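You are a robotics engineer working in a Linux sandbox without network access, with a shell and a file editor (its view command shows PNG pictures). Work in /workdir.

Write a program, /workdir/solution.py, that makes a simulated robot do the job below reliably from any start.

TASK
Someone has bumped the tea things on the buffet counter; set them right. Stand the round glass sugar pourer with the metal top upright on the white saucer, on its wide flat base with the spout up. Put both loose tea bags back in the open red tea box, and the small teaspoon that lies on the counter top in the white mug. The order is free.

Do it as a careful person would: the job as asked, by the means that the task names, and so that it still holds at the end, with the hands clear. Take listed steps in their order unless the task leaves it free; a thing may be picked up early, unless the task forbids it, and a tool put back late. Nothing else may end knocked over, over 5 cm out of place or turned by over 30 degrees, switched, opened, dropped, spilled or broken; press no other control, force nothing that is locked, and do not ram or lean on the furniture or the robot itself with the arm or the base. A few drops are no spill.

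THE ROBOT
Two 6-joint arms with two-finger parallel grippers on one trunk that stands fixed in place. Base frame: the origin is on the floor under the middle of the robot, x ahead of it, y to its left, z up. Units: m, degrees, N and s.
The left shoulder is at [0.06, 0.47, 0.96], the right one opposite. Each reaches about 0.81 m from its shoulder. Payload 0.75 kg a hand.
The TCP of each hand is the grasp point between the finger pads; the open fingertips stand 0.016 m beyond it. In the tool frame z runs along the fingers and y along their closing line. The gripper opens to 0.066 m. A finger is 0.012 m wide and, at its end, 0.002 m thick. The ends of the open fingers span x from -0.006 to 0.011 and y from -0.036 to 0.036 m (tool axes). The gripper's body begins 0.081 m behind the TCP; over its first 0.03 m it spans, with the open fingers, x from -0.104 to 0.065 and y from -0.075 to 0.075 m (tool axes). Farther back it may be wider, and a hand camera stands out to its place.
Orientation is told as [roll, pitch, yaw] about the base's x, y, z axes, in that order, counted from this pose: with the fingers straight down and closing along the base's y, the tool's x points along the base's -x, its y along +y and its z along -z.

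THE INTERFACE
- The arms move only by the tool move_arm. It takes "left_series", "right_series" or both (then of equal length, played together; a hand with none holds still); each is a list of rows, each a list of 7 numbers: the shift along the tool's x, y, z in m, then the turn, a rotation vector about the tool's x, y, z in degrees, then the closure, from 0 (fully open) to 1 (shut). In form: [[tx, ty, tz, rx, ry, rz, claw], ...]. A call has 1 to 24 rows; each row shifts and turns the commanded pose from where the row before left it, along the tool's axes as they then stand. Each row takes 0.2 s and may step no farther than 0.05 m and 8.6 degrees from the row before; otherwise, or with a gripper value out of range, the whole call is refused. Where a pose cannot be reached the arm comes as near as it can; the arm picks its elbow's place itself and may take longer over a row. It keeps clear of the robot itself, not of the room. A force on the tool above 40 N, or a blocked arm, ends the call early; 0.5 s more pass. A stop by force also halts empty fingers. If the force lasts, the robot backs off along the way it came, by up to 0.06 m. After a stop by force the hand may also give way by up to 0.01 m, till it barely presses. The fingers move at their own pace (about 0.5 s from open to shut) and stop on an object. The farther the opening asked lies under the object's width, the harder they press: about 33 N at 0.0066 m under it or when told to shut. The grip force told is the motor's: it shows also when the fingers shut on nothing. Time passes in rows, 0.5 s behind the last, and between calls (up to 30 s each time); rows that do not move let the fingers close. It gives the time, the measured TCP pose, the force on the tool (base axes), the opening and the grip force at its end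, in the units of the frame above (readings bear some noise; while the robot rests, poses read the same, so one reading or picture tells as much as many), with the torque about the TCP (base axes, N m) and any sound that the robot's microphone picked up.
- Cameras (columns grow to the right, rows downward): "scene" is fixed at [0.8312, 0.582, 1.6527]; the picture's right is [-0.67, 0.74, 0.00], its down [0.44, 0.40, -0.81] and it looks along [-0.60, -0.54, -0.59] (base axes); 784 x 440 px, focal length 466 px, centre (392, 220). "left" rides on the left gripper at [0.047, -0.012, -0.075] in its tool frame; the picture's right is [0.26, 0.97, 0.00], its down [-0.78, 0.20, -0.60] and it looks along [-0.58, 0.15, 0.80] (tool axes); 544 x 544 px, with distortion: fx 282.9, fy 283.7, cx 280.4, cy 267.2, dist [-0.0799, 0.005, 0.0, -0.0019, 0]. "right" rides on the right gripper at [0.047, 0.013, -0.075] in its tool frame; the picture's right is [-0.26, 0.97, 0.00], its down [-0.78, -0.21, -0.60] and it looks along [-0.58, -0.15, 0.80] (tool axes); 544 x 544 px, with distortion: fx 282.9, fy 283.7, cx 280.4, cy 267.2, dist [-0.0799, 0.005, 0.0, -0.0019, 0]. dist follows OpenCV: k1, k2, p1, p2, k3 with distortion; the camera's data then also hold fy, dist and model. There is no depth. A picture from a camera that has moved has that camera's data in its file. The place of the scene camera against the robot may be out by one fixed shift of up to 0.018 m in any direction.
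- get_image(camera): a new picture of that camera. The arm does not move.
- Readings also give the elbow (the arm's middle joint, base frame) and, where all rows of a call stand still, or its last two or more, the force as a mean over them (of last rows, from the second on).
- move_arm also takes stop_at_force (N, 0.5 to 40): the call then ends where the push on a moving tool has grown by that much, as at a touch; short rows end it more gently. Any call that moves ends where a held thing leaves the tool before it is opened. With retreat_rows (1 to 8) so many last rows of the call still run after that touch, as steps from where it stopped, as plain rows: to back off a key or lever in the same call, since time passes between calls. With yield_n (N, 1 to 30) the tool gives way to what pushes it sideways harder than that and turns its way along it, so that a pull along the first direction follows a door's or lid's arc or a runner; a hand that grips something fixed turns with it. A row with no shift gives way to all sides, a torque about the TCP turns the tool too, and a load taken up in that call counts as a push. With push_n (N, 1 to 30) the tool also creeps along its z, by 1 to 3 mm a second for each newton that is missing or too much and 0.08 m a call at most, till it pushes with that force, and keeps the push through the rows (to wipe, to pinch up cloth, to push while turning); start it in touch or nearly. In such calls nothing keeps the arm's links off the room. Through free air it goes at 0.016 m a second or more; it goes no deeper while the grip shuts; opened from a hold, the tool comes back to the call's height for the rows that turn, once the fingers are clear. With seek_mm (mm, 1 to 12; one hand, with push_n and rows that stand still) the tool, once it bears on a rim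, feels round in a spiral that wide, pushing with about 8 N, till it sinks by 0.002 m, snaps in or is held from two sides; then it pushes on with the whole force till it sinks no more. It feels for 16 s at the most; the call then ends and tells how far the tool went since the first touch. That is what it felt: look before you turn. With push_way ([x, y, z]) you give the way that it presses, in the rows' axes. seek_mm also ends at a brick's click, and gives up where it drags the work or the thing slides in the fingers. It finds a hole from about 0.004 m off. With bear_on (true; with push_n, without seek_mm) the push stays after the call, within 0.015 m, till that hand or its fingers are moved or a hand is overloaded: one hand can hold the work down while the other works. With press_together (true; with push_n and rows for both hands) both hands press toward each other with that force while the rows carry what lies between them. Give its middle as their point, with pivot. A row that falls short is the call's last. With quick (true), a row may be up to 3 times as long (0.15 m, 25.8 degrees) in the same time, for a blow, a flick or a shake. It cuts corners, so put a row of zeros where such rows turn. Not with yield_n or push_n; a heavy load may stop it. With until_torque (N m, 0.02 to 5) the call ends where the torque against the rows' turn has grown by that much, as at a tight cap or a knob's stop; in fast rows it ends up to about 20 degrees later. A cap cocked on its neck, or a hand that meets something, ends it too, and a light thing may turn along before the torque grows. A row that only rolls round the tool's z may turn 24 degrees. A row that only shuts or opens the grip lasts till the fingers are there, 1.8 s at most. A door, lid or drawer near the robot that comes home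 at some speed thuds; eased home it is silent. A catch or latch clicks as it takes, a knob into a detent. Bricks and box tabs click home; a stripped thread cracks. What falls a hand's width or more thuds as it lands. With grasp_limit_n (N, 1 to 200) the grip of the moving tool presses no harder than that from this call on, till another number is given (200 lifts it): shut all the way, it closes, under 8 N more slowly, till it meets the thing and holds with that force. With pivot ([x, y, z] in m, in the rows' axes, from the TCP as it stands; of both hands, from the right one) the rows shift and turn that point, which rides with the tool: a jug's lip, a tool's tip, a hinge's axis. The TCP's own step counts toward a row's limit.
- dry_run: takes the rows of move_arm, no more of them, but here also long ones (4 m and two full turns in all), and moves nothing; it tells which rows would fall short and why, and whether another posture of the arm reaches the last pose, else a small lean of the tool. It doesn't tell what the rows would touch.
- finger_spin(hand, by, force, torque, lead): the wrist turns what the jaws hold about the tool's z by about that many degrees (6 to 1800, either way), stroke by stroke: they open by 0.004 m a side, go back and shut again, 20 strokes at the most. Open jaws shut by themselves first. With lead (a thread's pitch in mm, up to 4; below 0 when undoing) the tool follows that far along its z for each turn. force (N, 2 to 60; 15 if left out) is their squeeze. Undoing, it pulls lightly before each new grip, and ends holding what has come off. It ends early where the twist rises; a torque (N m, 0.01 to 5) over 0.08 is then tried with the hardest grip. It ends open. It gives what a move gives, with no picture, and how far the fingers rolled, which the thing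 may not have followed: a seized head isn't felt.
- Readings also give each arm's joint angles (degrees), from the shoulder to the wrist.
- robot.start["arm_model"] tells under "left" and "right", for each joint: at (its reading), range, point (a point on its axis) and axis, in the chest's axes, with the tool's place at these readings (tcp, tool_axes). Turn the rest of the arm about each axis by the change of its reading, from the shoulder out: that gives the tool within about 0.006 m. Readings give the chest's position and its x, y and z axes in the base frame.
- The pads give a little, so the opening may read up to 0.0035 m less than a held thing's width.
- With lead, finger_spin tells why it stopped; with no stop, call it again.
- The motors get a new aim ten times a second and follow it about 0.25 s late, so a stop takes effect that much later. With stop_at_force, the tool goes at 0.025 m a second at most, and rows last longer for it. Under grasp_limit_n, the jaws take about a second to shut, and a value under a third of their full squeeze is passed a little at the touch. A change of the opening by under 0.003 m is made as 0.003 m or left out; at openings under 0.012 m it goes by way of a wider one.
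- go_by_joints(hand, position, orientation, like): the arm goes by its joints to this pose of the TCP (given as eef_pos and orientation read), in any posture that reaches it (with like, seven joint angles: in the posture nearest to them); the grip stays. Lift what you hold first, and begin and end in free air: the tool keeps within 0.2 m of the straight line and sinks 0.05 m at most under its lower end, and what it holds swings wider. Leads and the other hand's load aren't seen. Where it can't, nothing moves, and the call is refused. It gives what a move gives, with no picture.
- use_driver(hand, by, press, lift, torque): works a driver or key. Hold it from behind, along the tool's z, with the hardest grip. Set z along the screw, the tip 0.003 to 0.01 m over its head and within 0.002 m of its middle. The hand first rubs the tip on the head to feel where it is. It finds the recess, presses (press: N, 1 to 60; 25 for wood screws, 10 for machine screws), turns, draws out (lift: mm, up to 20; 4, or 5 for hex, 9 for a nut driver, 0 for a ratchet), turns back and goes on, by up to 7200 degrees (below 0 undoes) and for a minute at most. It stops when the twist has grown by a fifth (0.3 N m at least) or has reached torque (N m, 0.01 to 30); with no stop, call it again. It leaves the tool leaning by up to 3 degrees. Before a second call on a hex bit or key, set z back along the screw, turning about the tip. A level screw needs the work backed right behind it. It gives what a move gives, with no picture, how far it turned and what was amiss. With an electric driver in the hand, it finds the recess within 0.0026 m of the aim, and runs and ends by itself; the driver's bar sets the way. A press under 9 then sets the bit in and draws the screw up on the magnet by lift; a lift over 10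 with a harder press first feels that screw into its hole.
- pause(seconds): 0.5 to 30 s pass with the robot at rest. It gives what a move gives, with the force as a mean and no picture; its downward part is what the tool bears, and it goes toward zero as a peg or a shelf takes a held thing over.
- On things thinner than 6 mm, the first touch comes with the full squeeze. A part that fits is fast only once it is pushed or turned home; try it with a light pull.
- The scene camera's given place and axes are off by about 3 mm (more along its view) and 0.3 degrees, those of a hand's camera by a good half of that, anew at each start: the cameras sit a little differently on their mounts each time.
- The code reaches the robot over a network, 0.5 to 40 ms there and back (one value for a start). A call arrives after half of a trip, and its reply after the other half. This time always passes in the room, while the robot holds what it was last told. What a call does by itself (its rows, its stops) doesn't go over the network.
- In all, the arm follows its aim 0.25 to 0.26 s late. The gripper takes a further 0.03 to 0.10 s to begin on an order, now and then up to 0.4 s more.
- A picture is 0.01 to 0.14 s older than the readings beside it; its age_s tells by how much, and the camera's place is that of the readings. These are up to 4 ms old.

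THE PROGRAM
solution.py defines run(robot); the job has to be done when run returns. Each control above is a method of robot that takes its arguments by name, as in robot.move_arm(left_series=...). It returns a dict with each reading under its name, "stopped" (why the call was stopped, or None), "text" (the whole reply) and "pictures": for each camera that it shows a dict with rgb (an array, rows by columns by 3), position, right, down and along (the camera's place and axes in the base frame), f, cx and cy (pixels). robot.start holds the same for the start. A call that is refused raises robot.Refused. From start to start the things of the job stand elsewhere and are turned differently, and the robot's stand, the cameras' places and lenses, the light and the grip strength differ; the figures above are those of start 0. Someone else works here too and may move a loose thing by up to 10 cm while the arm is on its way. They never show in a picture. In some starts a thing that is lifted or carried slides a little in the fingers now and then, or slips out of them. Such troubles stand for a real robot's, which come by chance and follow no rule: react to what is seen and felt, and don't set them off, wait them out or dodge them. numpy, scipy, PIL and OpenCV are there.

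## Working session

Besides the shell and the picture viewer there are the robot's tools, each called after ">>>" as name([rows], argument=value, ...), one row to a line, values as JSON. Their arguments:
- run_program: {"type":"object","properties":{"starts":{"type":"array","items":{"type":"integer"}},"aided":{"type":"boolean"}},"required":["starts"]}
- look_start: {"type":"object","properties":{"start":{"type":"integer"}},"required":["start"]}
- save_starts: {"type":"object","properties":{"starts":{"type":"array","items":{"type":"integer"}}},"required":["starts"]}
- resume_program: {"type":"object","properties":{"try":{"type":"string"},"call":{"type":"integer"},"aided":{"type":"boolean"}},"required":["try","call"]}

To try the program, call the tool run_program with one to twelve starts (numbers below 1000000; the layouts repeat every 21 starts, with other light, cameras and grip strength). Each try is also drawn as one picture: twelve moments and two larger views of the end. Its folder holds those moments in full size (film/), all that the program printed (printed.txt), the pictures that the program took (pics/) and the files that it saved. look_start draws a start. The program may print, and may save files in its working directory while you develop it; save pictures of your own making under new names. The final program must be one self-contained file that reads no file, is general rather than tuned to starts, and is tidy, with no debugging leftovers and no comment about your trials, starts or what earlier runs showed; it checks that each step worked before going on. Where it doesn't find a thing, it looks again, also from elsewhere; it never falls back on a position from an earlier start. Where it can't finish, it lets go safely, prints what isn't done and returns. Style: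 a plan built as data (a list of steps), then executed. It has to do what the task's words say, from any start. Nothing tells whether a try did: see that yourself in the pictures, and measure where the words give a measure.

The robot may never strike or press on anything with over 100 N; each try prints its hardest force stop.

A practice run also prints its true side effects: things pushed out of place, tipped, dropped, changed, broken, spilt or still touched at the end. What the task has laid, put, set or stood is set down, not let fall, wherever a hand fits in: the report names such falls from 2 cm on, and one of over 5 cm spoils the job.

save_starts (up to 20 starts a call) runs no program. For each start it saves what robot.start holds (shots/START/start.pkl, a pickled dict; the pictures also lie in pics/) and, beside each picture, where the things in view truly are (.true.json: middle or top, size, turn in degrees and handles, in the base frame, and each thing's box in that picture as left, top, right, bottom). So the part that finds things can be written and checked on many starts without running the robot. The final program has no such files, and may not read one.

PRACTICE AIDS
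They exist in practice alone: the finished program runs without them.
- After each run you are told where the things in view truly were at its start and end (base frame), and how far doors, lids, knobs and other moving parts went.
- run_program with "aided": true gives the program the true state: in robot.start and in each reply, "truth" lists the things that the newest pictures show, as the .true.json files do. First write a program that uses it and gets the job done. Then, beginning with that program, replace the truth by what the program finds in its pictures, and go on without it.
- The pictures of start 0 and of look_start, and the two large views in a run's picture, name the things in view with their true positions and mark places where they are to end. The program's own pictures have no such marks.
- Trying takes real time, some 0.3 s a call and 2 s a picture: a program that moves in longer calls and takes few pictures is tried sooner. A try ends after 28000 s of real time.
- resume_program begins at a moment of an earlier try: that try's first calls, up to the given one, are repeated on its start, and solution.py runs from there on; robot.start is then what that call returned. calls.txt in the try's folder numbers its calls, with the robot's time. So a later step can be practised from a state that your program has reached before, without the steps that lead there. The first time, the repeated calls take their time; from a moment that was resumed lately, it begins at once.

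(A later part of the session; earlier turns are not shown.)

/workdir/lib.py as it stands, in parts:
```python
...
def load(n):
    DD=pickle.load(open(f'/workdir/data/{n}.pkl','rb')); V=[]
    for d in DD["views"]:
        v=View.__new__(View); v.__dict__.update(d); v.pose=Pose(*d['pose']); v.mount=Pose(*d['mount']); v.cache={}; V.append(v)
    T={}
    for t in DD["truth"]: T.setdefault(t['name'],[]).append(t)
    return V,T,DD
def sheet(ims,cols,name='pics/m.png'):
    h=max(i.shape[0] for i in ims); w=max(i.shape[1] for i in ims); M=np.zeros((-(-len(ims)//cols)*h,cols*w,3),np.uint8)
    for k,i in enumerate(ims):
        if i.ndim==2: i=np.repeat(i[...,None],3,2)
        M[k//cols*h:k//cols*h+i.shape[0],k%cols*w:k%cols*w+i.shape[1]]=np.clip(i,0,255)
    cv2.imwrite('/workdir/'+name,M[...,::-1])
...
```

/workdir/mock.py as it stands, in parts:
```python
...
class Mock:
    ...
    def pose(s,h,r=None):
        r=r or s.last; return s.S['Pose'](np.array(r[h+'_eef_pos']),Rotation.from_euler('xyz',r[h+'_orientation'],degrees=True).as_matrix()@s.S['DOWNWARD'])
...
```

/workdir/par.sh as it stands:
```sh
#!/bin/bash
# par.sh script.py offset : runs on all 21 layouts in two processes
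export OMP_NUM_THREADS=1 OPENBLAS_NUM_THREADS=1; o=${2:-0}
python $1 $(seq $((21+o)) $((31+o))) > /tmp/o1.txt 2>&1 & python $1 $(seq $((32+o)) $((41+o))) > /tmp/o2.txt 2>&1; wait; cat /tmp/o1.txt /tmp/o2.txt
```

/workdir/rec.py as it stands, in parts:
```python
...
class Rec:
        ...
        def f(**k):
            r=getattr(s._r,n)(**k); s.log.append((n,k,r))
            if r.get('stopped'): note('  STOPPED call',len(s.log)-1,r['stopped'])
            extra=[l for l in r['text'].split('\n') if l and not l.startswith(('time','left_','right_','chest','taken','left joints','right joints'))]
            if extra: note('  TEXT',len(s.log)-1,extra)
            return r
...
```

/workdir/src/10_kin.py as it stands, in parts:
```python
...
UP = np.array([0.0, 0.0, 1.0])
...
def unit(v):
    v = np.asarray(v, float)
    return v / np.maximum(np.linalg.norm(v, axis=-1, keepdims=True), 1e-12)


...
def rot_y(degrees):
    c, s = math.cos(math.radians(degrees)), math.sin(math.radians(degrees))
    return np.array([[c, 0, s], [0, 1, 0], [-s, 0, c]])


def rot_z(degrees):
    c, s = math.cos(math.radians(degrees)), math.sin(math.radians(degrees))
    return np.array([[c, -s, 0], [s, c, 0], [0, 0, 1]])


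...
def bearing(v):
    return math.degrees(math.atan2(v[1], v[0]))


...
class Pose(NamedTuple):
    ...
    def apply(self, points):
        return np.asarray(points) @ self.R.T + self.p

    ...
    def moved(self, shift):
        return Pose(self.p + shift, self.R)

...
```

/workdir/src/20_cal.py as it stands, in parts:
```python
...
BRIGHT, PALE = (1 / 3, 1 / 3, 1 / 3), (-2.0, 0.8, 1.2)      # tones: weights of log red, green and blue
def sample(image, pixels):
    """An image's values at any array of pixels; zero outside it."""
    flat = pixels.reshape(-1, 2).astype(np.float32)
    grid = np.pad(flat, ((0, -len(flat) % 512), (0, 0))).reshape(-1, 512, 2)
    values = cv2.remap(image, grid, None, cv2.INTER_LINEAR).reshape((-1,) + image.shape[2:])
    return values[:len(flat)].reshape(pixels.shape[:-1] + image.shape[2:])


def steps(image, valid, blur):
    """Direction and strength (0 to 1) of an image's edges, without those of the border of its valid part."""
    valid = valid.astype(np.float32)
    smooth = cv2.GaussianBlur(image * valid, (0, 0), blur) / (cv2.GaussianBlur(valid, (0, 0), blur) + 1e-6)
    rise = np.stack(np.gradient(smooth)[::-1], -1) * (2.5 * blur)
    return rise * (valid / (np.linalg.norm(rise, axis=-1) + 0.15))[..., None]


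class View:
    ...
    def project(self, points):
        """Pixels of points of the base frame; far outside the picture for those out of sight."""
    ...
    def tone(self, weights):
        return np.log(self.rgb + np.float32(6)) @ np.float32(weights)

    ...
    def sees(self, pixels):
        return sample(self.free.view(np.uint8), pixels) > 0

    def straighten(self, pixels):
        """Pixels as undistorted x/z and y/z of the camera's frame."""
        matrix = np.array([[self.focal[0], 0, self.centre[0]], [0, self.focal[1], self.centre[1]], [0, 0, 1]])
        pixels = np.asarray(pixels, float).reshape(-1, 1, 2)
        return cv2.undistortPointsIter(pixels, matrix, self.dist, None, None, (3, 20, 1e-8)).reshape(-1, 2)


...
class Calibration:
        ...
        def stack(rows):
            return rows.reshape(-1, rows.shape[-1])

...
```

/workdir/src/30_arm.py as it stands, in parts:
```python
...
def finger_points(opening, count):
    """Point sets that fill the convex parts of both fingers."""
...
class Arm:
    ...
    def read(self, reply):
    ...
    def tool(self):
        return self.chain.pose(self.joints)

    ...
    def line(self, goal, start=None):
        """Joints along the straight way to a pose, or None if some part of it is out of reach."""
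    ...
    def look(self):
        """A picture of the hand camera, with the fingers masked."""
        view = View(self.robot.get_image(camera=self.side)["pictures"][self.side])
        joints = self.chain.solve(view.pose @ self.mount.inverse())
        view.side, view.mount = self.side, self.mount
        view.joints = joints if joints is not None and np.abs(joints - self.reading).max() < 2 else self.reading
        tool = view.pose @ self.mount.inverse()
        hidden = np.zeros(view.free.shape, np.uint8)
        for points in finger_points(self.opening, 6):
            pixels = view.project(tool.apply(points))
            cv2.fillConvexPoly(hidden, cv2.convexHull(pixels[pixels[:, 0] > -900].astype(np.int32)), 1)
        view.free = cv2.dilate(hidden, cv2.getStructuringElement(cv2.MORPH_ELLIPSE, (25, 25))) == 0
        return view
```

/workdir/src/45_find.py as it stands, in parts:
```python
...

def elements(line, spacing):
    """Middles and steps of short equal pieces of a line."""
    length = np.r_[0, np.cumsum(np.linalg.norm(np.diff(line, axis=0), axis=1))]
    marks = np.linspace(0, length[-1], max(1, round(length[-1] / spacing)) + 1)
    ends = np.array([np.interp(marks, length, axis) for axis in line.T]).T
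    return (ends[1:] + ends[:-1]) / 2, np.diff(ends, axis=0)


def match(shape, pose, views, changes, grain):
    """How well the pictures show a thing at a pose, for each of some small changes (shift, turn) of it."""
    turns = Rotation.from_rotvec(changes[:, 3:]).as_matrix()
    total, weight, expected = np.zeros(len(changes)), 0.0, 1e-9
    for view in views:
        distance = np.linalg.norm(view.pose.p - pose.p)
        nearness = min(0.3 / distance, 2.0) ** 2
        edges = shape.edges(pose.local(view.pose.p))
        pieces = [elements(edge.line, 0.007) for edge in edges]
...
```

View /workdir/pics/m.png

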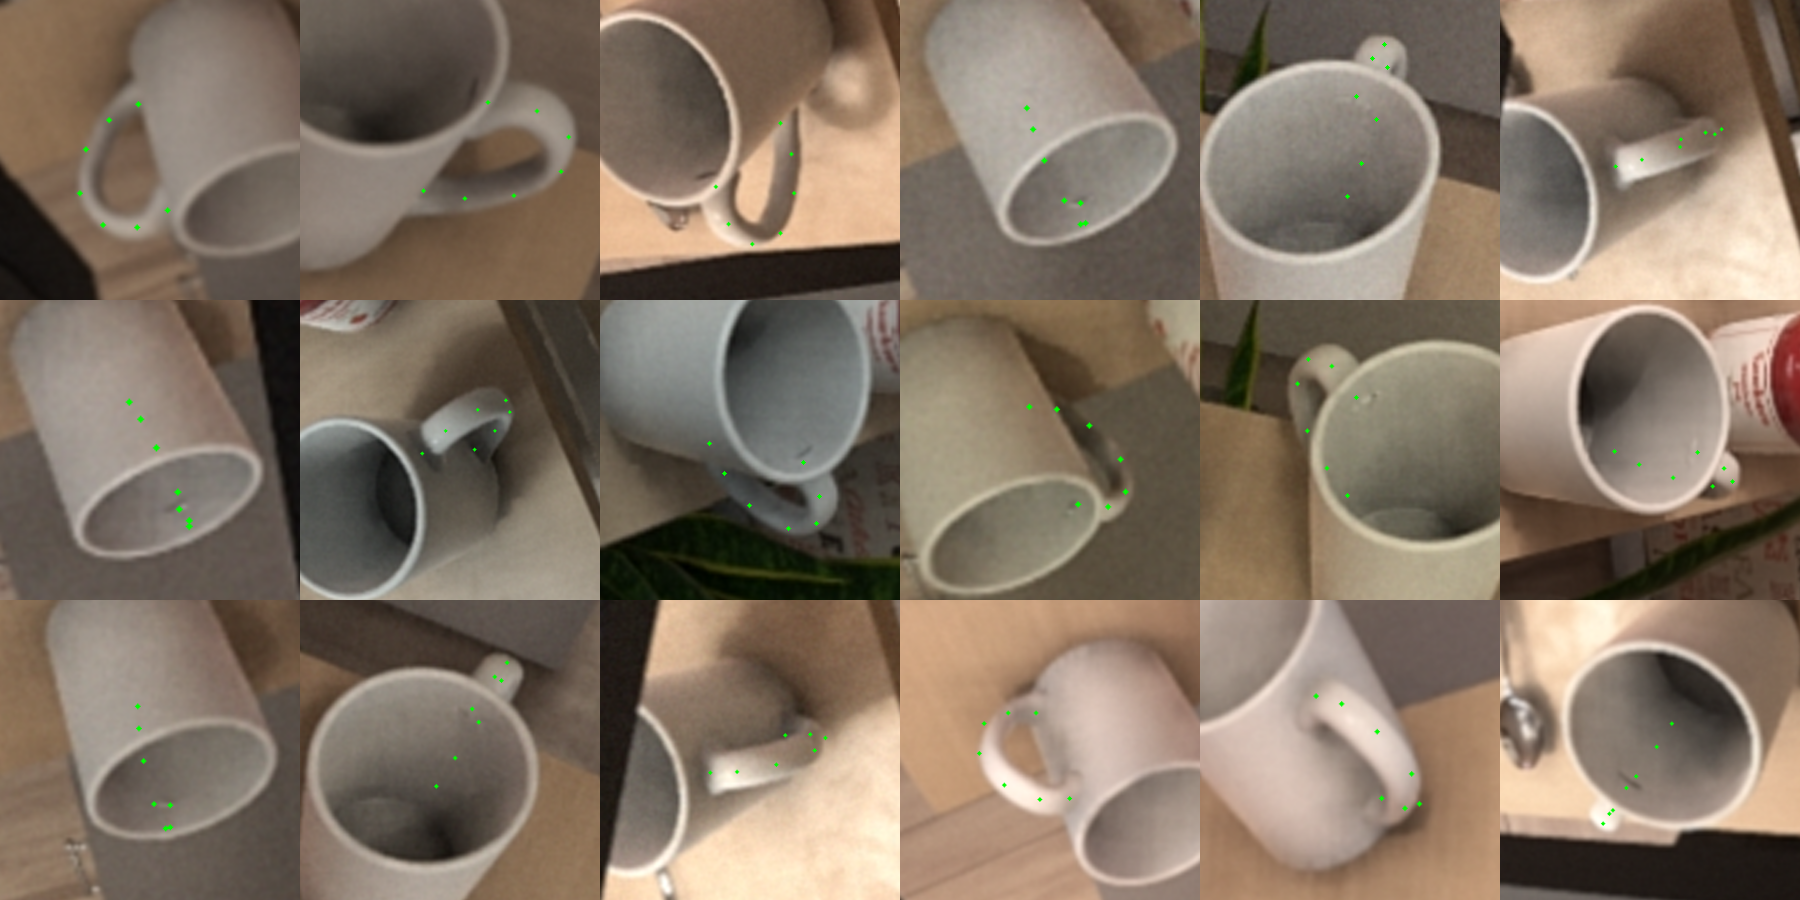

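```bash
cd /workdir && cp src/40_shapes.py old40.txt && cat > src/40_shapes.py <<'E'
# ---------------------------------------------------------------- shapes of the things

COUNTER = 0.9
LEVEL = Pose(np.zeros(3), np.eye(3))
SAUCER_RADIUS, SAUCER_WELL = 0.075, 0.009
MUG_HEIGHT, MUG_FLOOR = 0.095, 0.007
BOX_HEIGHT, BOX_FILL = 0.078, 0.03
POURER_END = 0.0675
MUG_EAR = np.array([[0.044, 0, 0.075], [0.056, 0, 0.077], [0.066, 0, 0.07], [0.071, 0, 0.056]])
SPOON_BACK = np.array([[-0.07, 0, 0.0015], [-0.03, 0, 0.005], [0.024, 0, 0.012]])


class Edge(NamedTuple):
    """A line on a thing with more of a tone on its left (sign 1), on its right (-1) or on either side (0)."""
    line: np.ndarray
    tone: tuple
    sign: int
    weight: float = 1.0


def ring(radius, z, count=32):
    angles = np.linspace(0, 2 * np.pi, count + 1)
    return np.c_[radius * np.cos(angles), radius * np.sin(angles), np.full(count + 1, z)]


def rectangle(half_x, half_y, z):
    return np.array([[half_x * i, half_y * j, z] for i, j in ((1, 1), (-1, 1), (-1, -1), (1, -1), (1, 1))])


def elements(line, spacing):
    """Middles and steps of short equal pieces of a line."""
    length = np.r_[0, np.cumsum(np.linalg.norm(np.diff(line, axis=0), axis=1))]
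    marks = np.linspace(0, length[-1], max(1, round(length[-1] / spacing)) + 1)
    ends = np.array([np.interp(marks, length, axis) for axis in line.T]).T
    return (ends[1:] + ends[:-1]) / 2, np.diff(ends, axis=0)


def skin(*lines):
    """Points that cover the surface between each line and the next."""
    ribs = np.array(lines).transpose(1, 0, 2)
    rows = max(len(elements(rib, 0.0015)[0]) for rib in ribs)
    share = np.linspace(0, len(lines) - 1, rows * (len(lines) - 1) + 1)
    hoops = ndimage.map_coordinates(ribs, np.meshgrid(np.arange(len(ribs)), share, np.arange(3)), order=1)
    return np.concatenate([elements(hoop, 0.0015)[0] for hoop in hoops])


def silhouette(eye, *lines):
    """The outline, counter-clockwise, of the convex hull of some lines as seen from a place."""
    corners = np.concatenate(lines)
    back = unit(eye - corners.mean(0))
    right = unit(np.cross(np.eye(3)[np.abs(back).argmin()], back))
    local = (corners - eye) @ np.array([right, np.cross(back, right), -back]).T
    hull = cv2.convexHull((local[:, :2] / local[:, 2:]).astype(np.float32), returnPoints=False).ravel()
    return corners[np.r_[hull, hull[0]]]


def saucer_edges(eye):
    rim = ring(0.0753, 0.0204)
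    return [Edge(rim, PALE, 1), Edge(rim, BRIGHT, 1)]


def mug_edges(eye):
    rim = ring(0.04, MUG_HEIGHT)
    return [Edge(ring(0.036, MUG_HEIGHT), BRIGHT, -1, 2.0), Edge(rim, BRIGHT, 1),
            Edge(silhouette(eye, rim, ring(0.038, 0.003)), PALE, 1)]


def ear_edges(eye):
    """The two sides of the top of the mug's handle."""
    side = 0.0065 * unit(np.cross(eye - MUG_EAR, np.gradient(MUG_EAR, axis=0)))
    return [Edge(line, *look) for line in (MUG_EAR - side, (MUG_EAR + side)[::-1])
            for look in ((PALE, 1), (BRIGHT, 1, 0.5), (BRIGHT, 0))]


def box_edges(eye):
    rim = rectangle(0.0635, 0.025, BOX_HEIGHT)
    outline = silhouette(eye, rim, rectangle(0.066, 0.0327, 0.035), rectangle(0.066, 0.0327, 0))
    walls = [outline[k:k + 2] for k in range(len(outline) - 1) if outline[k:k + 2, 2].min() < BOX_HEIGHT]
    return [Edge(rim, PALE, 1, 2.0), Edge(outline, BRIGHT, -1)] + [Edge(wall, PALE, -1) for wall in walls]


def bag_edges(eye):
    outer, inner = rectangle(0.028, 0.022, 0.0063), rectangle(0.0215, 0.0155, 0.008)
    return [Edge(outer, PALE, 1), Edge(outer, BRIGHT, 1), Edge(inner, PALE, -1), Edge(inner, BRIGHT, -1)]


def spoon_edges(eye):
    bowl = ring(1, 0.008, 16) * [0.024, 0.016, 1] + [0.0475, 0, 0]
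    handle = np.array([[0.024, 0.002, 0.013], [-0.07, 0.005, 0.001], [-0.07, -0.005, 0.001], [0.024, -0.002, 0.013]])
    return [Edge(line, *look) for line in (bowl, handle) for look in ((BRIGHT, -1), (PALE, 1), (BRIGHT, 0))]


def pourer_edges(eye):
    sugar = silhouette(eye, ring(0.0293, -0.0615), ring(0.0265, 0.021))
    cap = silhouette(eye, ring(0.026, 0.049), ring(0.026, 0.061), ring(0.012, POURER_END))
    return [Edge(sugar, PALE, 1), Edge(sugar, BRIGHT, 1), Edge(cap, BRIGHT, 0, 0.5), Edge(cap, PALE, 0, 0.5)]


class Shape(NamedTuple):
    """How a thing looks and rests."""
    edges: callable
    parts: tuple        # surface points of its nearly convex parts
    rest: Pose          # its pose when it rests at the origin
    symmetry: int       # the turn after which it looks the same; 0 if round
    level: float        # the height of its clearest edges
    grain: float        # the size of its details
    enough: float       # the least match that counts as seeing it


SAUCER = Shape(saucer_edges, (skin(ring(0, SAUCER_WELL), ring(0.034, SAUCER_WELL), ring(SAUCER_RADIUS, 0.02)),),
               LEVEL, 0, 0.02, 0.004, 0.3)
MUG = Shape(mug_edges, (skin(ring(0, MUG_FLOOR), ring(0.034, MUG_FLOOR), ring(0.035, MUG_HEIGHT),
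                             ring(0.04, MUG_HEIGHT), ring(0.039, 0)),
                        skin(*(np.r_[MUG_EAR * 1.08, [[0.04, 0, 0.02]]] + [0, y, 0] for y in (-0.007, 0.007)))),
            LEVEL, 0, MUG_HEIGHT, 0.003, 0.24)
BOX = Shape(box_edges, (skin(rectangle(0.04, 0, BOX_FILL), rectangle(0.0635, 0.025, BOX_FILL),
                             rectangle(0.0635, 0.025, BOX_HEIGHT), rectangle(0.069, 0.033, BOX_HEIGHT),
                             rectangle(0.069, 0.033, 0)),),
            LEVEL, 180, BOX_HEIGHT, 0.004, 0.22)
BAG = Shape(bag_edges, (skin(rectangle(0.006, 0, 0.01), rectangle(0.028, 0.022, 0.008), rectangle(0.028, 0.022, 0)),),
            LEVEL, 180, 0.008, 0.002, 0.3)
SPOON = Shape(spoon_edges, (skin(SPOON_BACK + [0, 0.004, 0], SPOON_BACK - [0, 0.004, 0]),
                            skin(*(ring(size, z) * [0.0225, 0.0145, 1] + [0.0475, 0, 0]
                                   for size, z in ((0, 0), (1, 0.012))))),
              LEVEL, 360, 0.007, 0.003, 0.15)
POURER = Shape(pourer_edges, (skin(ring(0, -POURER_END), ring(0.034, -POURER_END), ring(0.029, 0.02), ring(0.026, 0.05),
                                   ring(0.026, 0.061), ring(0, 0.07)),),
               Pose(UP * 0.031, rot_y(93)), 360, 0.035, 0.005, 0.24)
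UPRIGHT_POURER = POURER._replace(rest=LEVEL.moved(UP * POURER_END), symmetry=0, level=0.125)
E
python - <<'E'
import re
s=open('/workdir/src/45_find.py').read()
a=s.index('def elements'); b=s.index('def match')
s=s[:a]+s[b:]
s+='''

def with_ear(mug, views):
    """The mug's pose, turned so that its handle lies where the views show it."""
    ear = MUG._replace(edges=ear_edges)
    poses = [Pose(mug.p, rot_z(yaw)) for yaw in range(0, 360, 4)]
    return max(poses, key=lambda pose: match(ear, pose, views, np.zeros((1, 6)), 0.002)[0])
'''
open('/workdir/src/45_find.py','w').write(s)
E
cat > u4.py <<'E'
from lib import *
print([[len(p) for p in s.parts] for s in (SAUCER,MUG,BOX,BAG,SPOON,POURER)])
for n in map(int,sys.argv[1:]):
    V,T,DD=load(n); nm,t,p=[f for f in DD['fits'] if f[0]=='mug'][0]; t0=time.time()
    P=with_ear(Pose(*p),V); print(n,round((bearing(P.R[:,0])-t['yaw']+180)%360-180),'%.1fs'%(time.time()-t0),end='; ')
E
./par.sh u4.py 100
```

```text
[[15408], [79615, 650], [105657], [5476], [378, 705], [61117]]
121 -1 0.9s; 122 -1 0.8s; 123 2 0.8s; 124 0 0.9s; 125 -3 0.8s; 126 3 0.8s; 127 -2 0.7s; 128 0 1.0s; 129 3 0.8s; 130 1 0.8s; 131 2 0.9s; [[15408], [79615, 650], [105657], [5476], [378, 705], [61117]]
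132 1 0.9s; 133 -3 0.8s; 134 -3 0.8s; 135 -1 0.9s; 136 0 0.9s; 137 3 0.8s; 138 1 0.9s; 139 -1 0.9s; 140 -1 0.9s; 141 1 0.9s; 
```

```bash
cd /workdir && python - <<'E'
s=open('/workdir/src/40_shapes.py').read()
a=s.index('def skin'); b=s.index('def silhouette')
s=s[:a]+'''def skin(*lines):
    """Points that cover the surface between each line and the next."""
    hoops = [a + (b - a) * share for a, b in zip(lines, lines[1:])
             for share in np.linspace(0, 1, 2 + int(np.linalg.norm(b - a, axis=1).max() / 0.002))]
    return np.concatenate([elements(hoop, 0.002)[0] for hoop in hoops])


'''+s[b:]
open('/workdir/src/40_shapes.py','w').write(s)
s=open('/workdir/src/20_cal.py').read()
s=s.replace('''    def straighten(self''','''    def covered(self, parts, margin):
        """Mask of the picture's part that some convex sets of points cover, widened by some pixels."""
        mask = np.zeros(self.free.shape, np.uint8)
        for points in parts:
            pixels = self.project(points)
            pixels = pixels[pixels[:, 0] > -900].astype(np.int32)
            if len(pixels):
                cv2.fillConvexPoly(mask, cv2.convexHull(pixels), 1)
        return cv2.dilate(mask, cv2.getStructuringElement(cv2.MORPH_ELLIPSE, (2 * margin + 1,) * 2)) > 0

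    def straighten(self''')
open('/workdir/src/20_cal.py','w').write(s)
s=open('/workdir/src/30_arm.py').read()
a=s.index('        hidden = np.zeros'); b=s.index('        return view')
s=s[:a]+'''        view.free = ~view.covered(map(tool.apply, finger_points(self.opening, 6)), 12)
'''+s[b:]
open('/workdir/src/30_arm.py','w').write(s)
E
cat > src/50_room.py <<'E'
# ---------------------------------------------------------------- free space

CELL = 0.003
AREA_LOW, AREA_HIGH = np.array([0.12, -0.57]), np.array([0.81, 0.57])
CLUTTER_TOP = 1.03
GROUND = np.stack(np.meshgrid(*map(np.arange, AREA_LOW, AREA_HIGH, [CELL] * 2), [COUNTER], indexing="ij"), -1)[:, :, 0]


class Thing:
    def __init__(self, name, shape, pose=None):
        self.name, self.shape, self.pose = name, shape, pose

    def parts(self):
        return [self.pose.apply(part) for part in self.shape.parts]

    def heights(self):
        """The thing's top over each cell of the ground; zero beside it."""
        points = np.concatenate(self.parts())
        cells = np.clip(np.round((points[:, :2] - AREA_LOW) / CELL).astype(int), 0, np.array(GROUND.shape[:2]) - 1)
        heights = np.zeros(GROUND.shape[:2])
        np.maximum.at(heights, tuple(cells.T), points[:, 2])
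        return heights


def convex_region(mask):
    corners = cv2.convexHull(np.argwhere(mask)[:, ::-1].astype(np.int32))
    return cv2.fillConvexPoly(np.zeros(mask.shape, np.uint8), corners, 1) > 0


def counter_masks(views, things):
    """For each view, where it shows the colour of the bare counter, as learnt between the things."""
    feet = np.any([thing.heights() > 0 for thing in things], 0)
    between = GROUND[convex_region(feet) & ~ndimage.binary_dilation(feet, iterations=4)]
    colours, samples = {}, {}
    for view in views:
        tones = [view.tone(weights) for weights in ((1, 0, -1), (-0.5, 1, -0.5), BRIGHT)]
        colours[view] = cv2.GaussianBlur(np.dstack(tones), (0, 0), 1.2)
        pixels = view.project(between)
        samples[view] = sample(colours[view], pixels)[view.sees(pixels)]
    masks = []
    for view in views:
        usual = np.concatenate([samples[other][::30] for other in views if other.side == view.side])
        usual = np.median(np.r_[samples[view], usual], 0)
        warmth, green, light = np.moveaxis(colours[view] - usual, -1, 0)
        scale = max(usual[0], 0.25)
        masks.append((abs(warmth / scale - 0.1) < 0.45) & (abs(green / scale + 0.03) < 0.14) & (abs(light + 0.2) < 0.8))
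    return masks


def clutter_heights(views, things):
    """The top of all other things over each cell: the space through which hardly a view shows the counter."""
    labels = []
    for view, bare in zip(views, counter_masks(views, things)):
        flat, tall = (view.covered([part for thing in things if (thing.shape.level > 0.03) == high
                                    for part in thing.parts()], 3) for high in (False, True))
        known = view.free & ~tall
        labels.append(np.dstack([known, known & (bare | flat)]).astype(np.float32))
    seen, clear = np.moveaxis(sum(sample(label, view.project(GROUND)) for view, label in zip(views, labels)), -1, 0)
    feet = np.any([thing.heights() > 0 for thing in things], 0)
    patches = ndimage.label(ndimage.binary_opening((clear > 1.5) & (clear > 0.7 * seen), iterations=3) | feet)[0]
    top = convex_region(np.isin(patches, patches[feet]))
    outline = GROUND[top & ~ndimage.binary_erosion(top)]
    rim = GROUND[ndimage.binary_erosion(top, iterations=2)]
    labels = [label * view.covered([rim], 0)[..., None] for view, label in zip(views, labels)]
    heights = np.full(GROUND[::2, ::2].shape[:2], COUNTER)
    for z in np.arange(0.012, CLUTTER_TOP - COUNTER, 0.006):
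        votes = sum(sample(label, view.project(GROUND[::2, ::2] + UP * z)) for view, label in zip(views, labels))
        heights[votes[..., 1] < 0.25 * votes[..., 0]] = COUNTER + z + 0.003
    heights = cv2.resize(heights, None, fx=2, fy=2, interpolation=cv2.INTER_NEAREST)[:len(top), :top.shape[1]]
    return heights, top, feet
E
cat > u5.py <<'E'
from lib import *
SH={'saucer':SAUCER,'mug':MUG,'tea box':BOX,'tea bag':BAG,'teaspoon':SPOON,'sugar pourer':POURER}
def things_of(n):
    V,T,DD=load(n); th=[]
    for nm,t,p in DD['fits']:
        P=Pose(*p)
        if nm=='mug': P=Pose(P.p,rot_z(t['yaw']))
        if nm=='tea bag': P=Pose(P.p,P.R@rot_z(90))
        th.append(Thing(nm,SH[nm],P))
    return V,T,DD,th
def hshow(h,z=1):
    im=cv2.applyColorMap(np.clip((h-.9)/.135*255,0,255).astype(np.uint8),cv2.COLORMAP_TURBO)[...,::-1].copy(); return im
if __name__=='__main__':
  ims=[]
  for n in map(int,sys.argv[1:]):
    V,T,DD,th=things_of(n); t0=time.time(); h,top,feet=clutter_heights(V,th); print(n,time.time()-t0)
    im=hshow(h); im[feet&~ndimage.binary_erosion(feet)]=255; im[top&~ndimage.binary_erosion(top)]=(255,0,255)
    ims.append(cv2.resize(im[::-1,::-1],None,fx=1.6,fy=1.6,interpolation=cv2.INTER_NEAREST))
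  sheet(ims,3)
E
python u5.py 121 122 124 127 130 133 136 138 140
```

```text
121 0.6879563331604004
122 0.6434929370880127
124 0.645073413848877
127 0.6730563640594482
130 0.7190032005310059
133 0.7114255428314209
136 0.6991856098175049
138 0.6922287940979004
140 0.7206556797027588
```

View /workdir/pics/m.png

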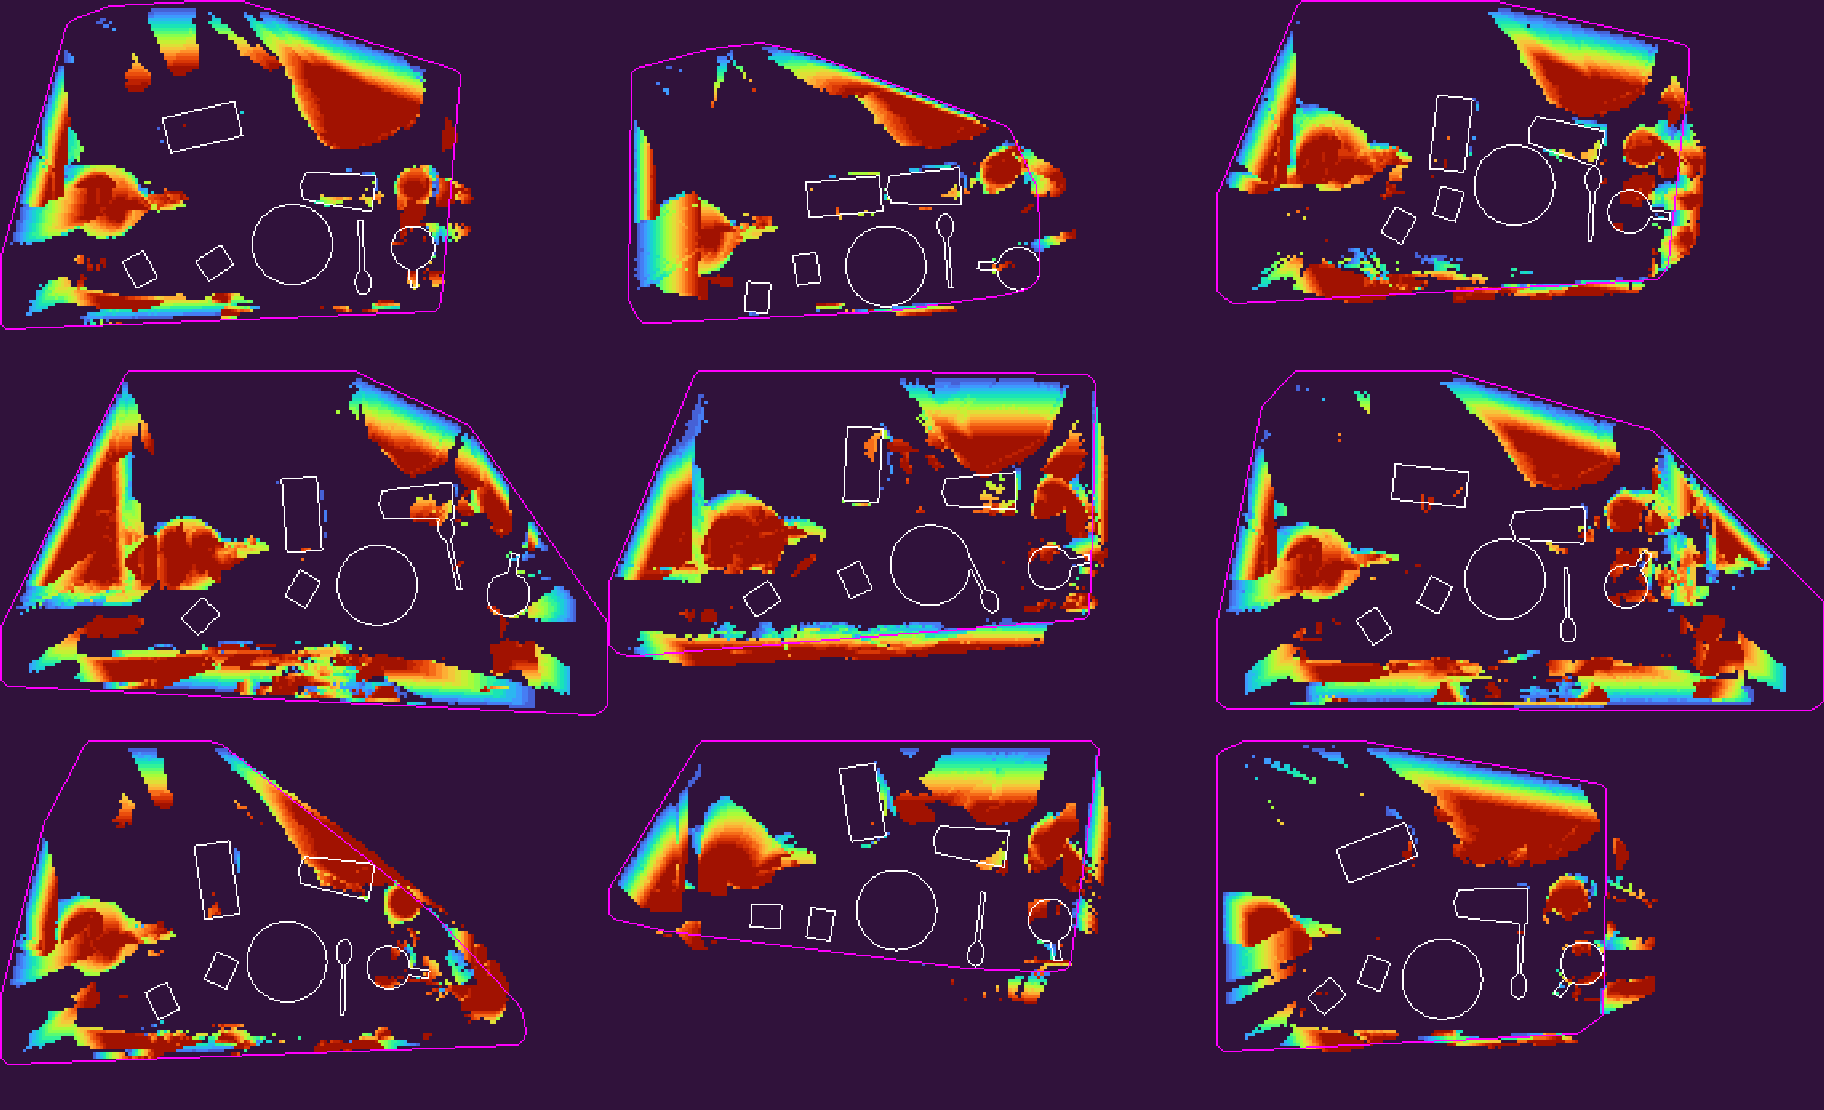

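```bash
cd /workdir && cat > u6.py <<'E'
from u5 import *
ims=[]
for n in map(int,sys.argv[1:]):
    V,T,DD,th=things_of(n); M=counter_masks(V,th); S=0;C=0;F=0
    for v,m in zip(V,M):
        px=v.project(GROUND); s=v.sees(px); S=S+s; C=C+s*sample(m.astype(np.float32),px)
        F=F+steps(sample(v.tone(BRIGHT),px),s,1.2)
    a=C/(S+1e-3)*255; b=np.linalg.norm(F,axis=-1)/(S+1)*400
    ims+= [a[::-1,::-1],b[::-1,::-1]]
sheet(ims,4)
E
python u6.py 121 122 124 127 130 133 136 138 140 125
```

```text
(no output)
```

View /workdir/pics/m.png

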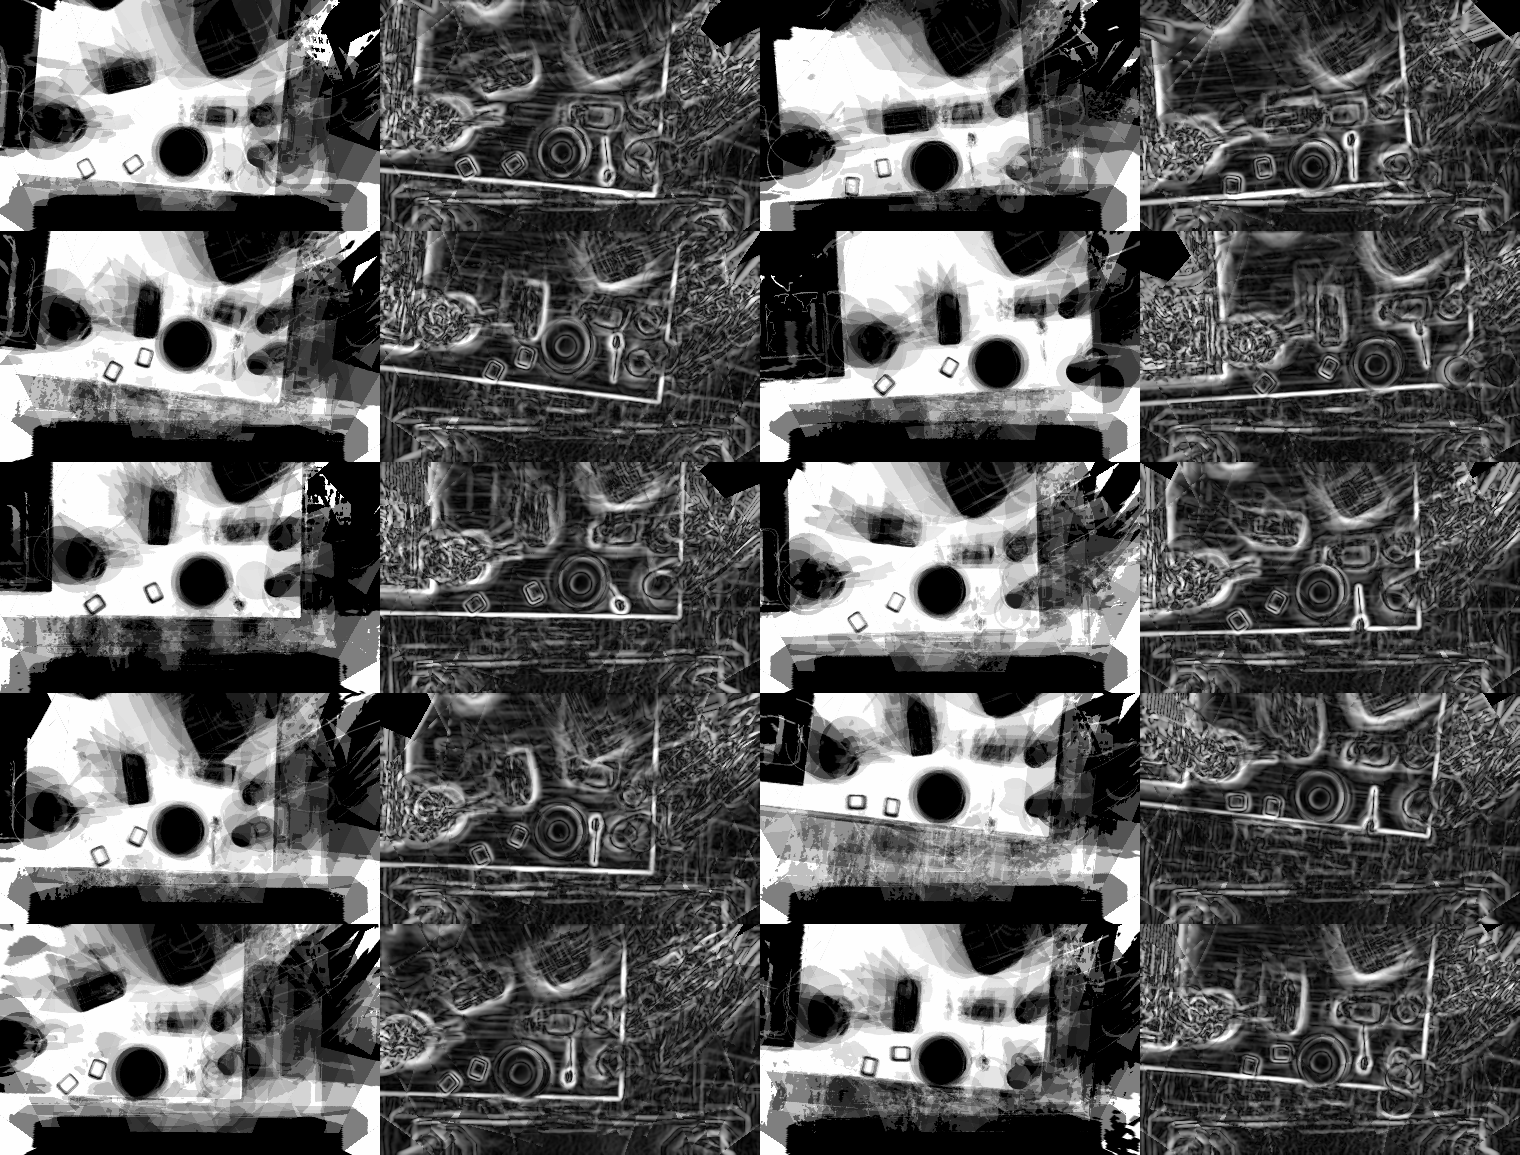

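```bash
cd /workdir && python - <<'E'
s=open('/workdir/src/50_room.py').read()
a=s.index('def convex_region')
s=s[:a]+'''def counter_corner(views):
    """Frame at the counter's near right corner, x into it and y along its front, from the edges in the views."""
    field = 0
    for view in views:
        pixels = view.project(GROUND)
        field = field + steps(sample(view.tone(BRIGHT), pixels), view.sees(pixels), 1.2)[..., ::-1]

    def strongest(direction, cells):
        """Strength and offset of the clearest line across a direction, brighter on its far side."""
        bins = np.round((GROUND[cells] @ direction + 2) / CELL).astype(int)
        sums = np.bincount(bins, field[cells] @ direction[:2])
        sums = ndimage.gaussian_filter1d(sums, 1)
        return sums.max(), sums.argmax() * CELL - 2

    beyond_base = GROUND[..., 0] > 0.2
    (_, front), yaw = max((strongest(rot_z(yaw)[:, 0], beyond_base), yaw) for yaw in np.arange(-30, 30, 0.5))
    axes = rot_z(yaw)
    _, end = strongest(axes[:, 1], (GROUND @ axes[:, 0] > front) & (GROUND[..., 1] < 0))
    return Pose(axes @ [front, end, COUNTER], axes)


def counter_masks(views, between):
    """For each view, where it shows the colour of the bare counter, as learnt at some points on it."""
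    colours, samples = {}, {}
    for view in views:
        tones = [view.tone(weights) for weights in ((1, 0, -1), (-0.5, 1, -0.5), BRIGHT)]
        colours[view] = cv2.GaussianBlur(np.dstack(tones), (0, 0), 1.2)
        pixels = view.project(between)
        samples[view] = sample(colours[view], pixels)[view.sees(pixels)]
    for view in views:
        usual = np.concatenate([samples[other][::30] for other in views if other.side == view.side])
        usual = np.median(np.r_[samples[view], usual], 0)
        warmth, green, light = np.moveaxis(colours[view] - usual, -1, 0)
        scale = max(usual[0], 0.25)
        yield (abs(warmth / scale - 0.3) < 0.65) & (abs(green / scale + 0.08) < 0.2) & (abs(light + 0.25) < 0.85)


def clutter_heights(views, things, corner):
    """The top of all other things over each cell: the space through which hardly a view shows the counter."""
    inside = corner.local(GROUND)[..., :2].min(-1) > 0.004
    feet = np.any([thing.heights() > 0 for thing in things], 0)
    apart = ndimage.distance_transform_edt(~feet) * CELL
    labels = []
    for view, bare in zip(views, counter_masks(views, GROUND[inside & (apart > 0.01) & (apart < 0.05)])):
        flat, tall = (view.covered([part for thing in things if (thing.shape.level > 0.03) == high
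                                    for part in thing.parts()], 3) for high in (False, True))
        known = view.free & ~tall & view.covered([GROUND[inside][::7]], 0)
        labels.append(np.dstack([known, known & (bare | flat)]).astype(np.float32))
    levels = np.arange(0.002, CLUTTER_TOP - COUNTER, 0.006)
    votes = np.array([sum(sample(label, view.project(GROUND + UP * z)) for view, label in zip(views, labels))
                      for z in levels])
    solid = (votes[..., 1] <= 0.25 * votes[..., 0]) & inside & (apart > 0.008)
    standing = ndimage.binary_opening(solid[0], iterations=3)
    solid &= ndimage.distance_transform_edt(~standing) * CELL < 0.1
    lumps = ndimage.label(solid)[0]
    solid &= np.isin(lumps, lumps[0][standing])
    return COUNTER + (solid * (levels[:, None, None] + 0.003)).max(0)
'''
open('/workdir/src/50_room.py','w').write(s)
s=open('/workdir/u5.py').read()
s=s.replace("h,top,feet=clutter_heights(V,th); print(n,time.time()-t0)","C=counter_corner(V); h=clutter_heights(V,th,C); print(n,C.p,bearing(C.R[:,0]),time.time()-t0); top=C.local(GROUND)[...,:2].min(-1)>0; feet=np.any([t.heights()>0 for t in th],0)")
open('/workdir/u5.py','w').write(s)
E
python u5.py 121 122 124 127 130 133 136 138 140
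```

```text
121 [ 0.2287 -0.2539  0.9   ] -5.0 2.115222454071045
122 [ 0.2618 -0.2453  0.9   ] 4.0 2.018481731414795
124 [ 0.2975 -0.2683  0.9   ] -7.0 2.049445390701294
127 [ 0.3381 -0.1556  0.9   ] 3.5000000000000004 1.9353716373443604
130 [ 0.3433 -0.332   0.9   ] -1.0 2.0808403491973877
133 [ 0.3142 -0.2699  0.9   ] 1.5000000000000002 1.9918899536132812
136 [ 0.2716 -0.2456  0.9   ] -2.0 2.0502398014068604
138 [ 0.3839 -0.2964  0.9   ] -6.5 2.136974811553955
140 [ 0.2851 -0.1535  0.9   ] -1.5000000000000002 2.014876127243042
```

View /workdir/pics/m.png

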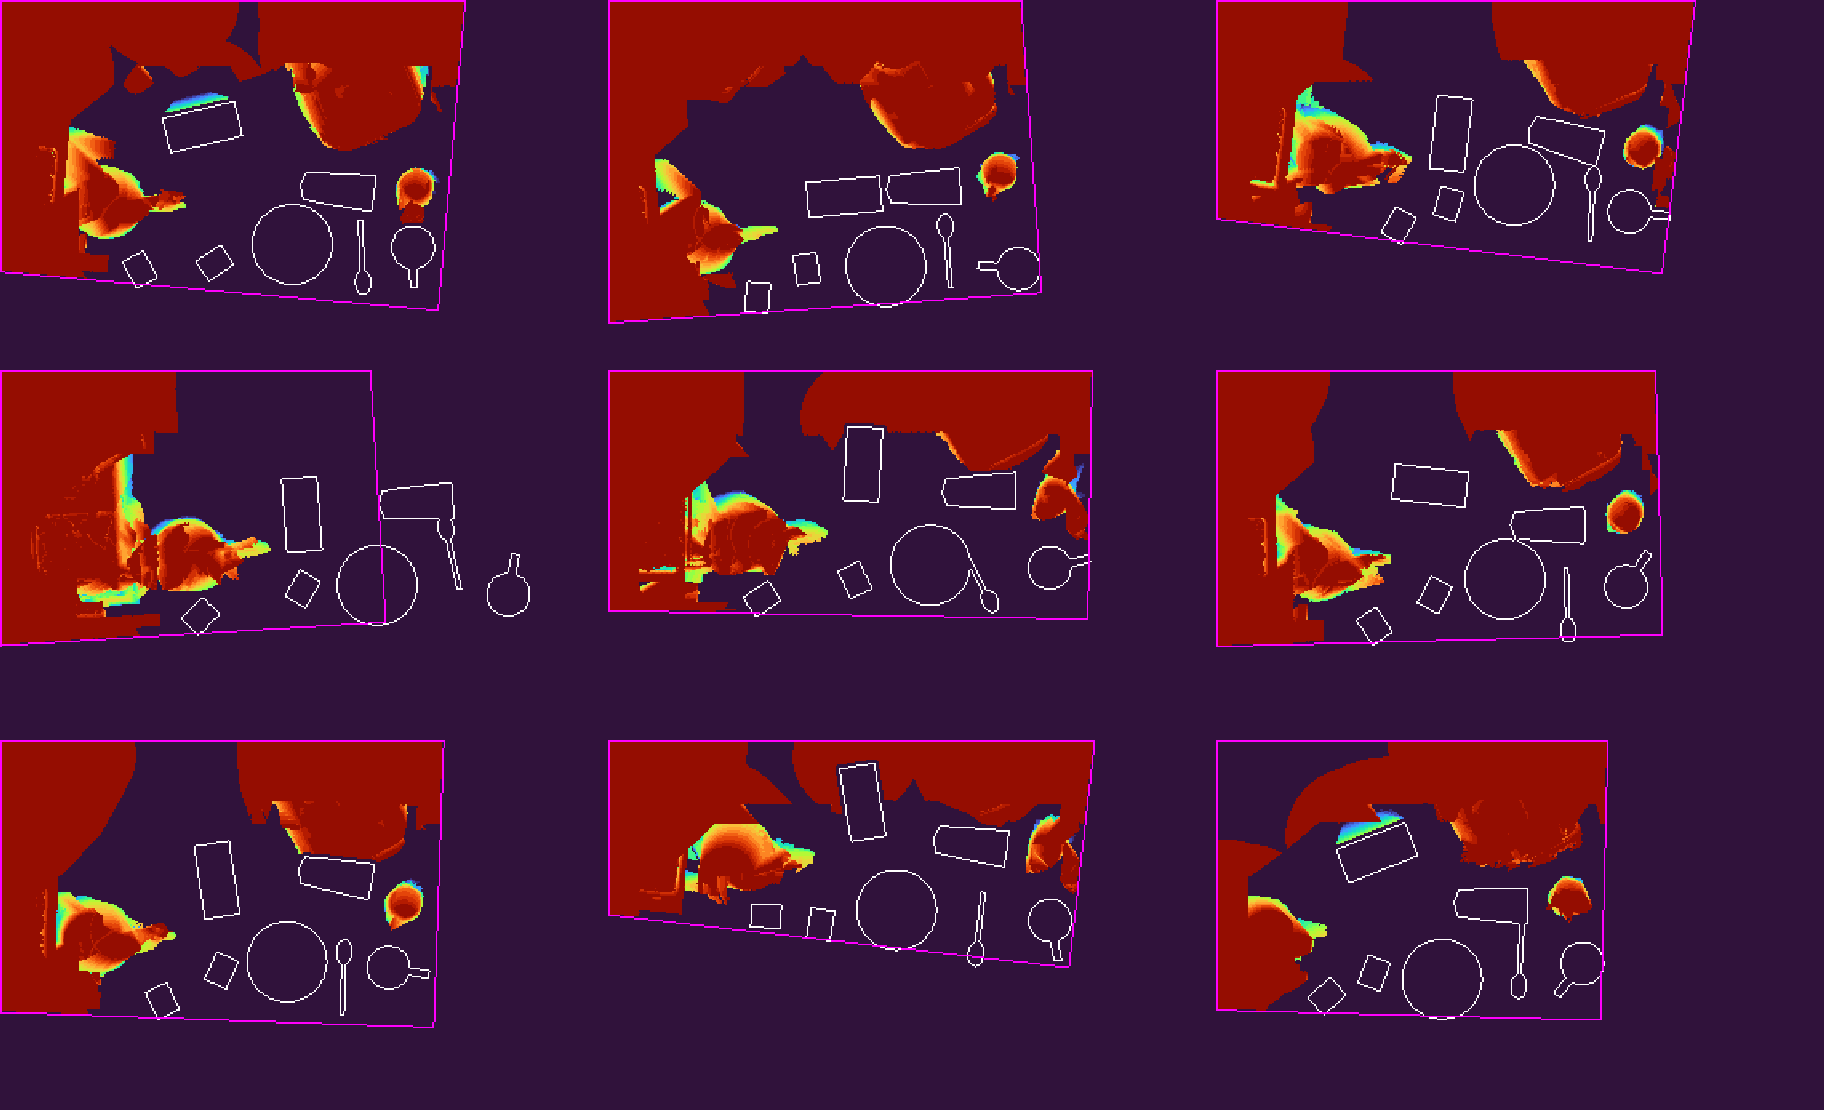

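```bash
cd /workdir && python - <<'E'
s=open('/workdir/src/50_room.py').read()
s=s.replace('def counter_corner(views):','def counter_corner(views, things):')
a=s.index('    def strongest'); b=s.index('def counter_masks')
s=s[:a]+'''    def strongest(direction, cells):
        """Strength and offset of the clearest line across a direction that has the things on its bright side."""
        offsets = GROUND @ direction
        cells = cells & (offsets < min(thing.pose.p @ direction for thing in things) + 0.01)
        sums = np.bincount(np.round((offsets[cells] + 2) / CELL).astype(int), field[cells] @ direction[:2], 1)
        sums = ndimage.gaussian_filter1d(sums, 1)
        return sums.max(), sums.argmax() * CELL - 2

    (_, front), yaw = max((strongest(rot_z(yaw)[:, 0], GROUND[..., 0] > 0.2), yaw) for yaw in np.arange(-30, 30, 0.5))
    axes = rot_z(yaw)
    _, end = strongest(axes[:, 1], GROUND @ axes[:, 0] > front)
    return Pose(axes @ [front, end, COUNTER], axes)


'''+s[b:]
s=s.replace("view.covered([GROUND[inside][::7]], 0)","view.covered([top], 0)")
s=s.replace("    labels = []\n","    top = corner.apply(np.mgrid[0.004:1:0.02, 0.004:1.6:0.02, :1].reshape(3, -1).T)\n    labels = []\n")
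s=s.replace("votes[..., 1] <= 0.25 * votes[..., 0]","votes[..., 1] < 0.25 * votes[..., 0]")
open('/workdir/src/50_room.py','w').write(s)
E
sed -i 's/counter_corner(V)/counter_corner(V,th)/; s/fx=1.6,fy=1.6/fx=1.25,fy=1.25/; s/sheet(ims,3)/sheet(ims,4)/; s/im\[::-1,::-1\]/im[::-1,::-1][:200]/' u5.py; python u5.py $(seq 121 141) > /tmp/o.txt; cut -c1-50 /tmp/o.txt | paste - - -
```

```text
121 [ 0.2287 -0.2539  0.9   ] -5.0 1.8308713436126	122 [ 0.2618 -0.2453  0.9   ] 4.0 1.70059013366699	123 [ 0.3932 -0.3679  0.9   ] 6.5 1.71851778030395
124 [ 0.2975 -0.2683  0.9   ] -7.0 1.6985201835632	125 [ 0.3084 -0.2729  0.9   ] -5.0 1.6883130073547	126 [ 0.3559 -0.3829  0.9   ] -5.5 1.7780430316925
127 [ 0.3552 -0.4341  0.9   ] 3.5000000000000004 1	128 [ 0.3342 -0.2478  0.9   ] 6.5 1.67130398750305	129 [ 0.2998 -0.394   0.9   ] -1.5000000000000002 
130 [ 0.3433 -0.332   0.9   ] -1.0 1.7497673034667	131 [ 0.2817 -0.2162  0.9   ] 3.5000000000000004 1	132 [ 0.3922 -0.3589  0.9   ] 6.5 1.84749078750610
133 [ 0.3142 -0.2699  0.9   ] 1.5000000000000002 1	134 [ 0.2772 -0.3111  0.9   ] -7.0 1.6816482543945	135 [ 0.3424 -0.2664  0.9   ] 3.0000000000000004 1
136 [ 0.2716 -0.2456  0.9   ] -2.0 1.7680275440216	137 [ 0.3135 -0.2867  0.9   ] -0.5 1.8152563571929	138 [ 0.3839 -0.2964  0.9   ] -6.5 1.7357783317565
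139 [ 0.3416 -0.1984  0.9   ] 6.000000000000001 1.	140 [ 0.2851 -0.1535  0.9   ] -1.5000000000000002 	141 [ 0.3626 -0.3142  0.9   ] -5.5 1.6179668903350
```

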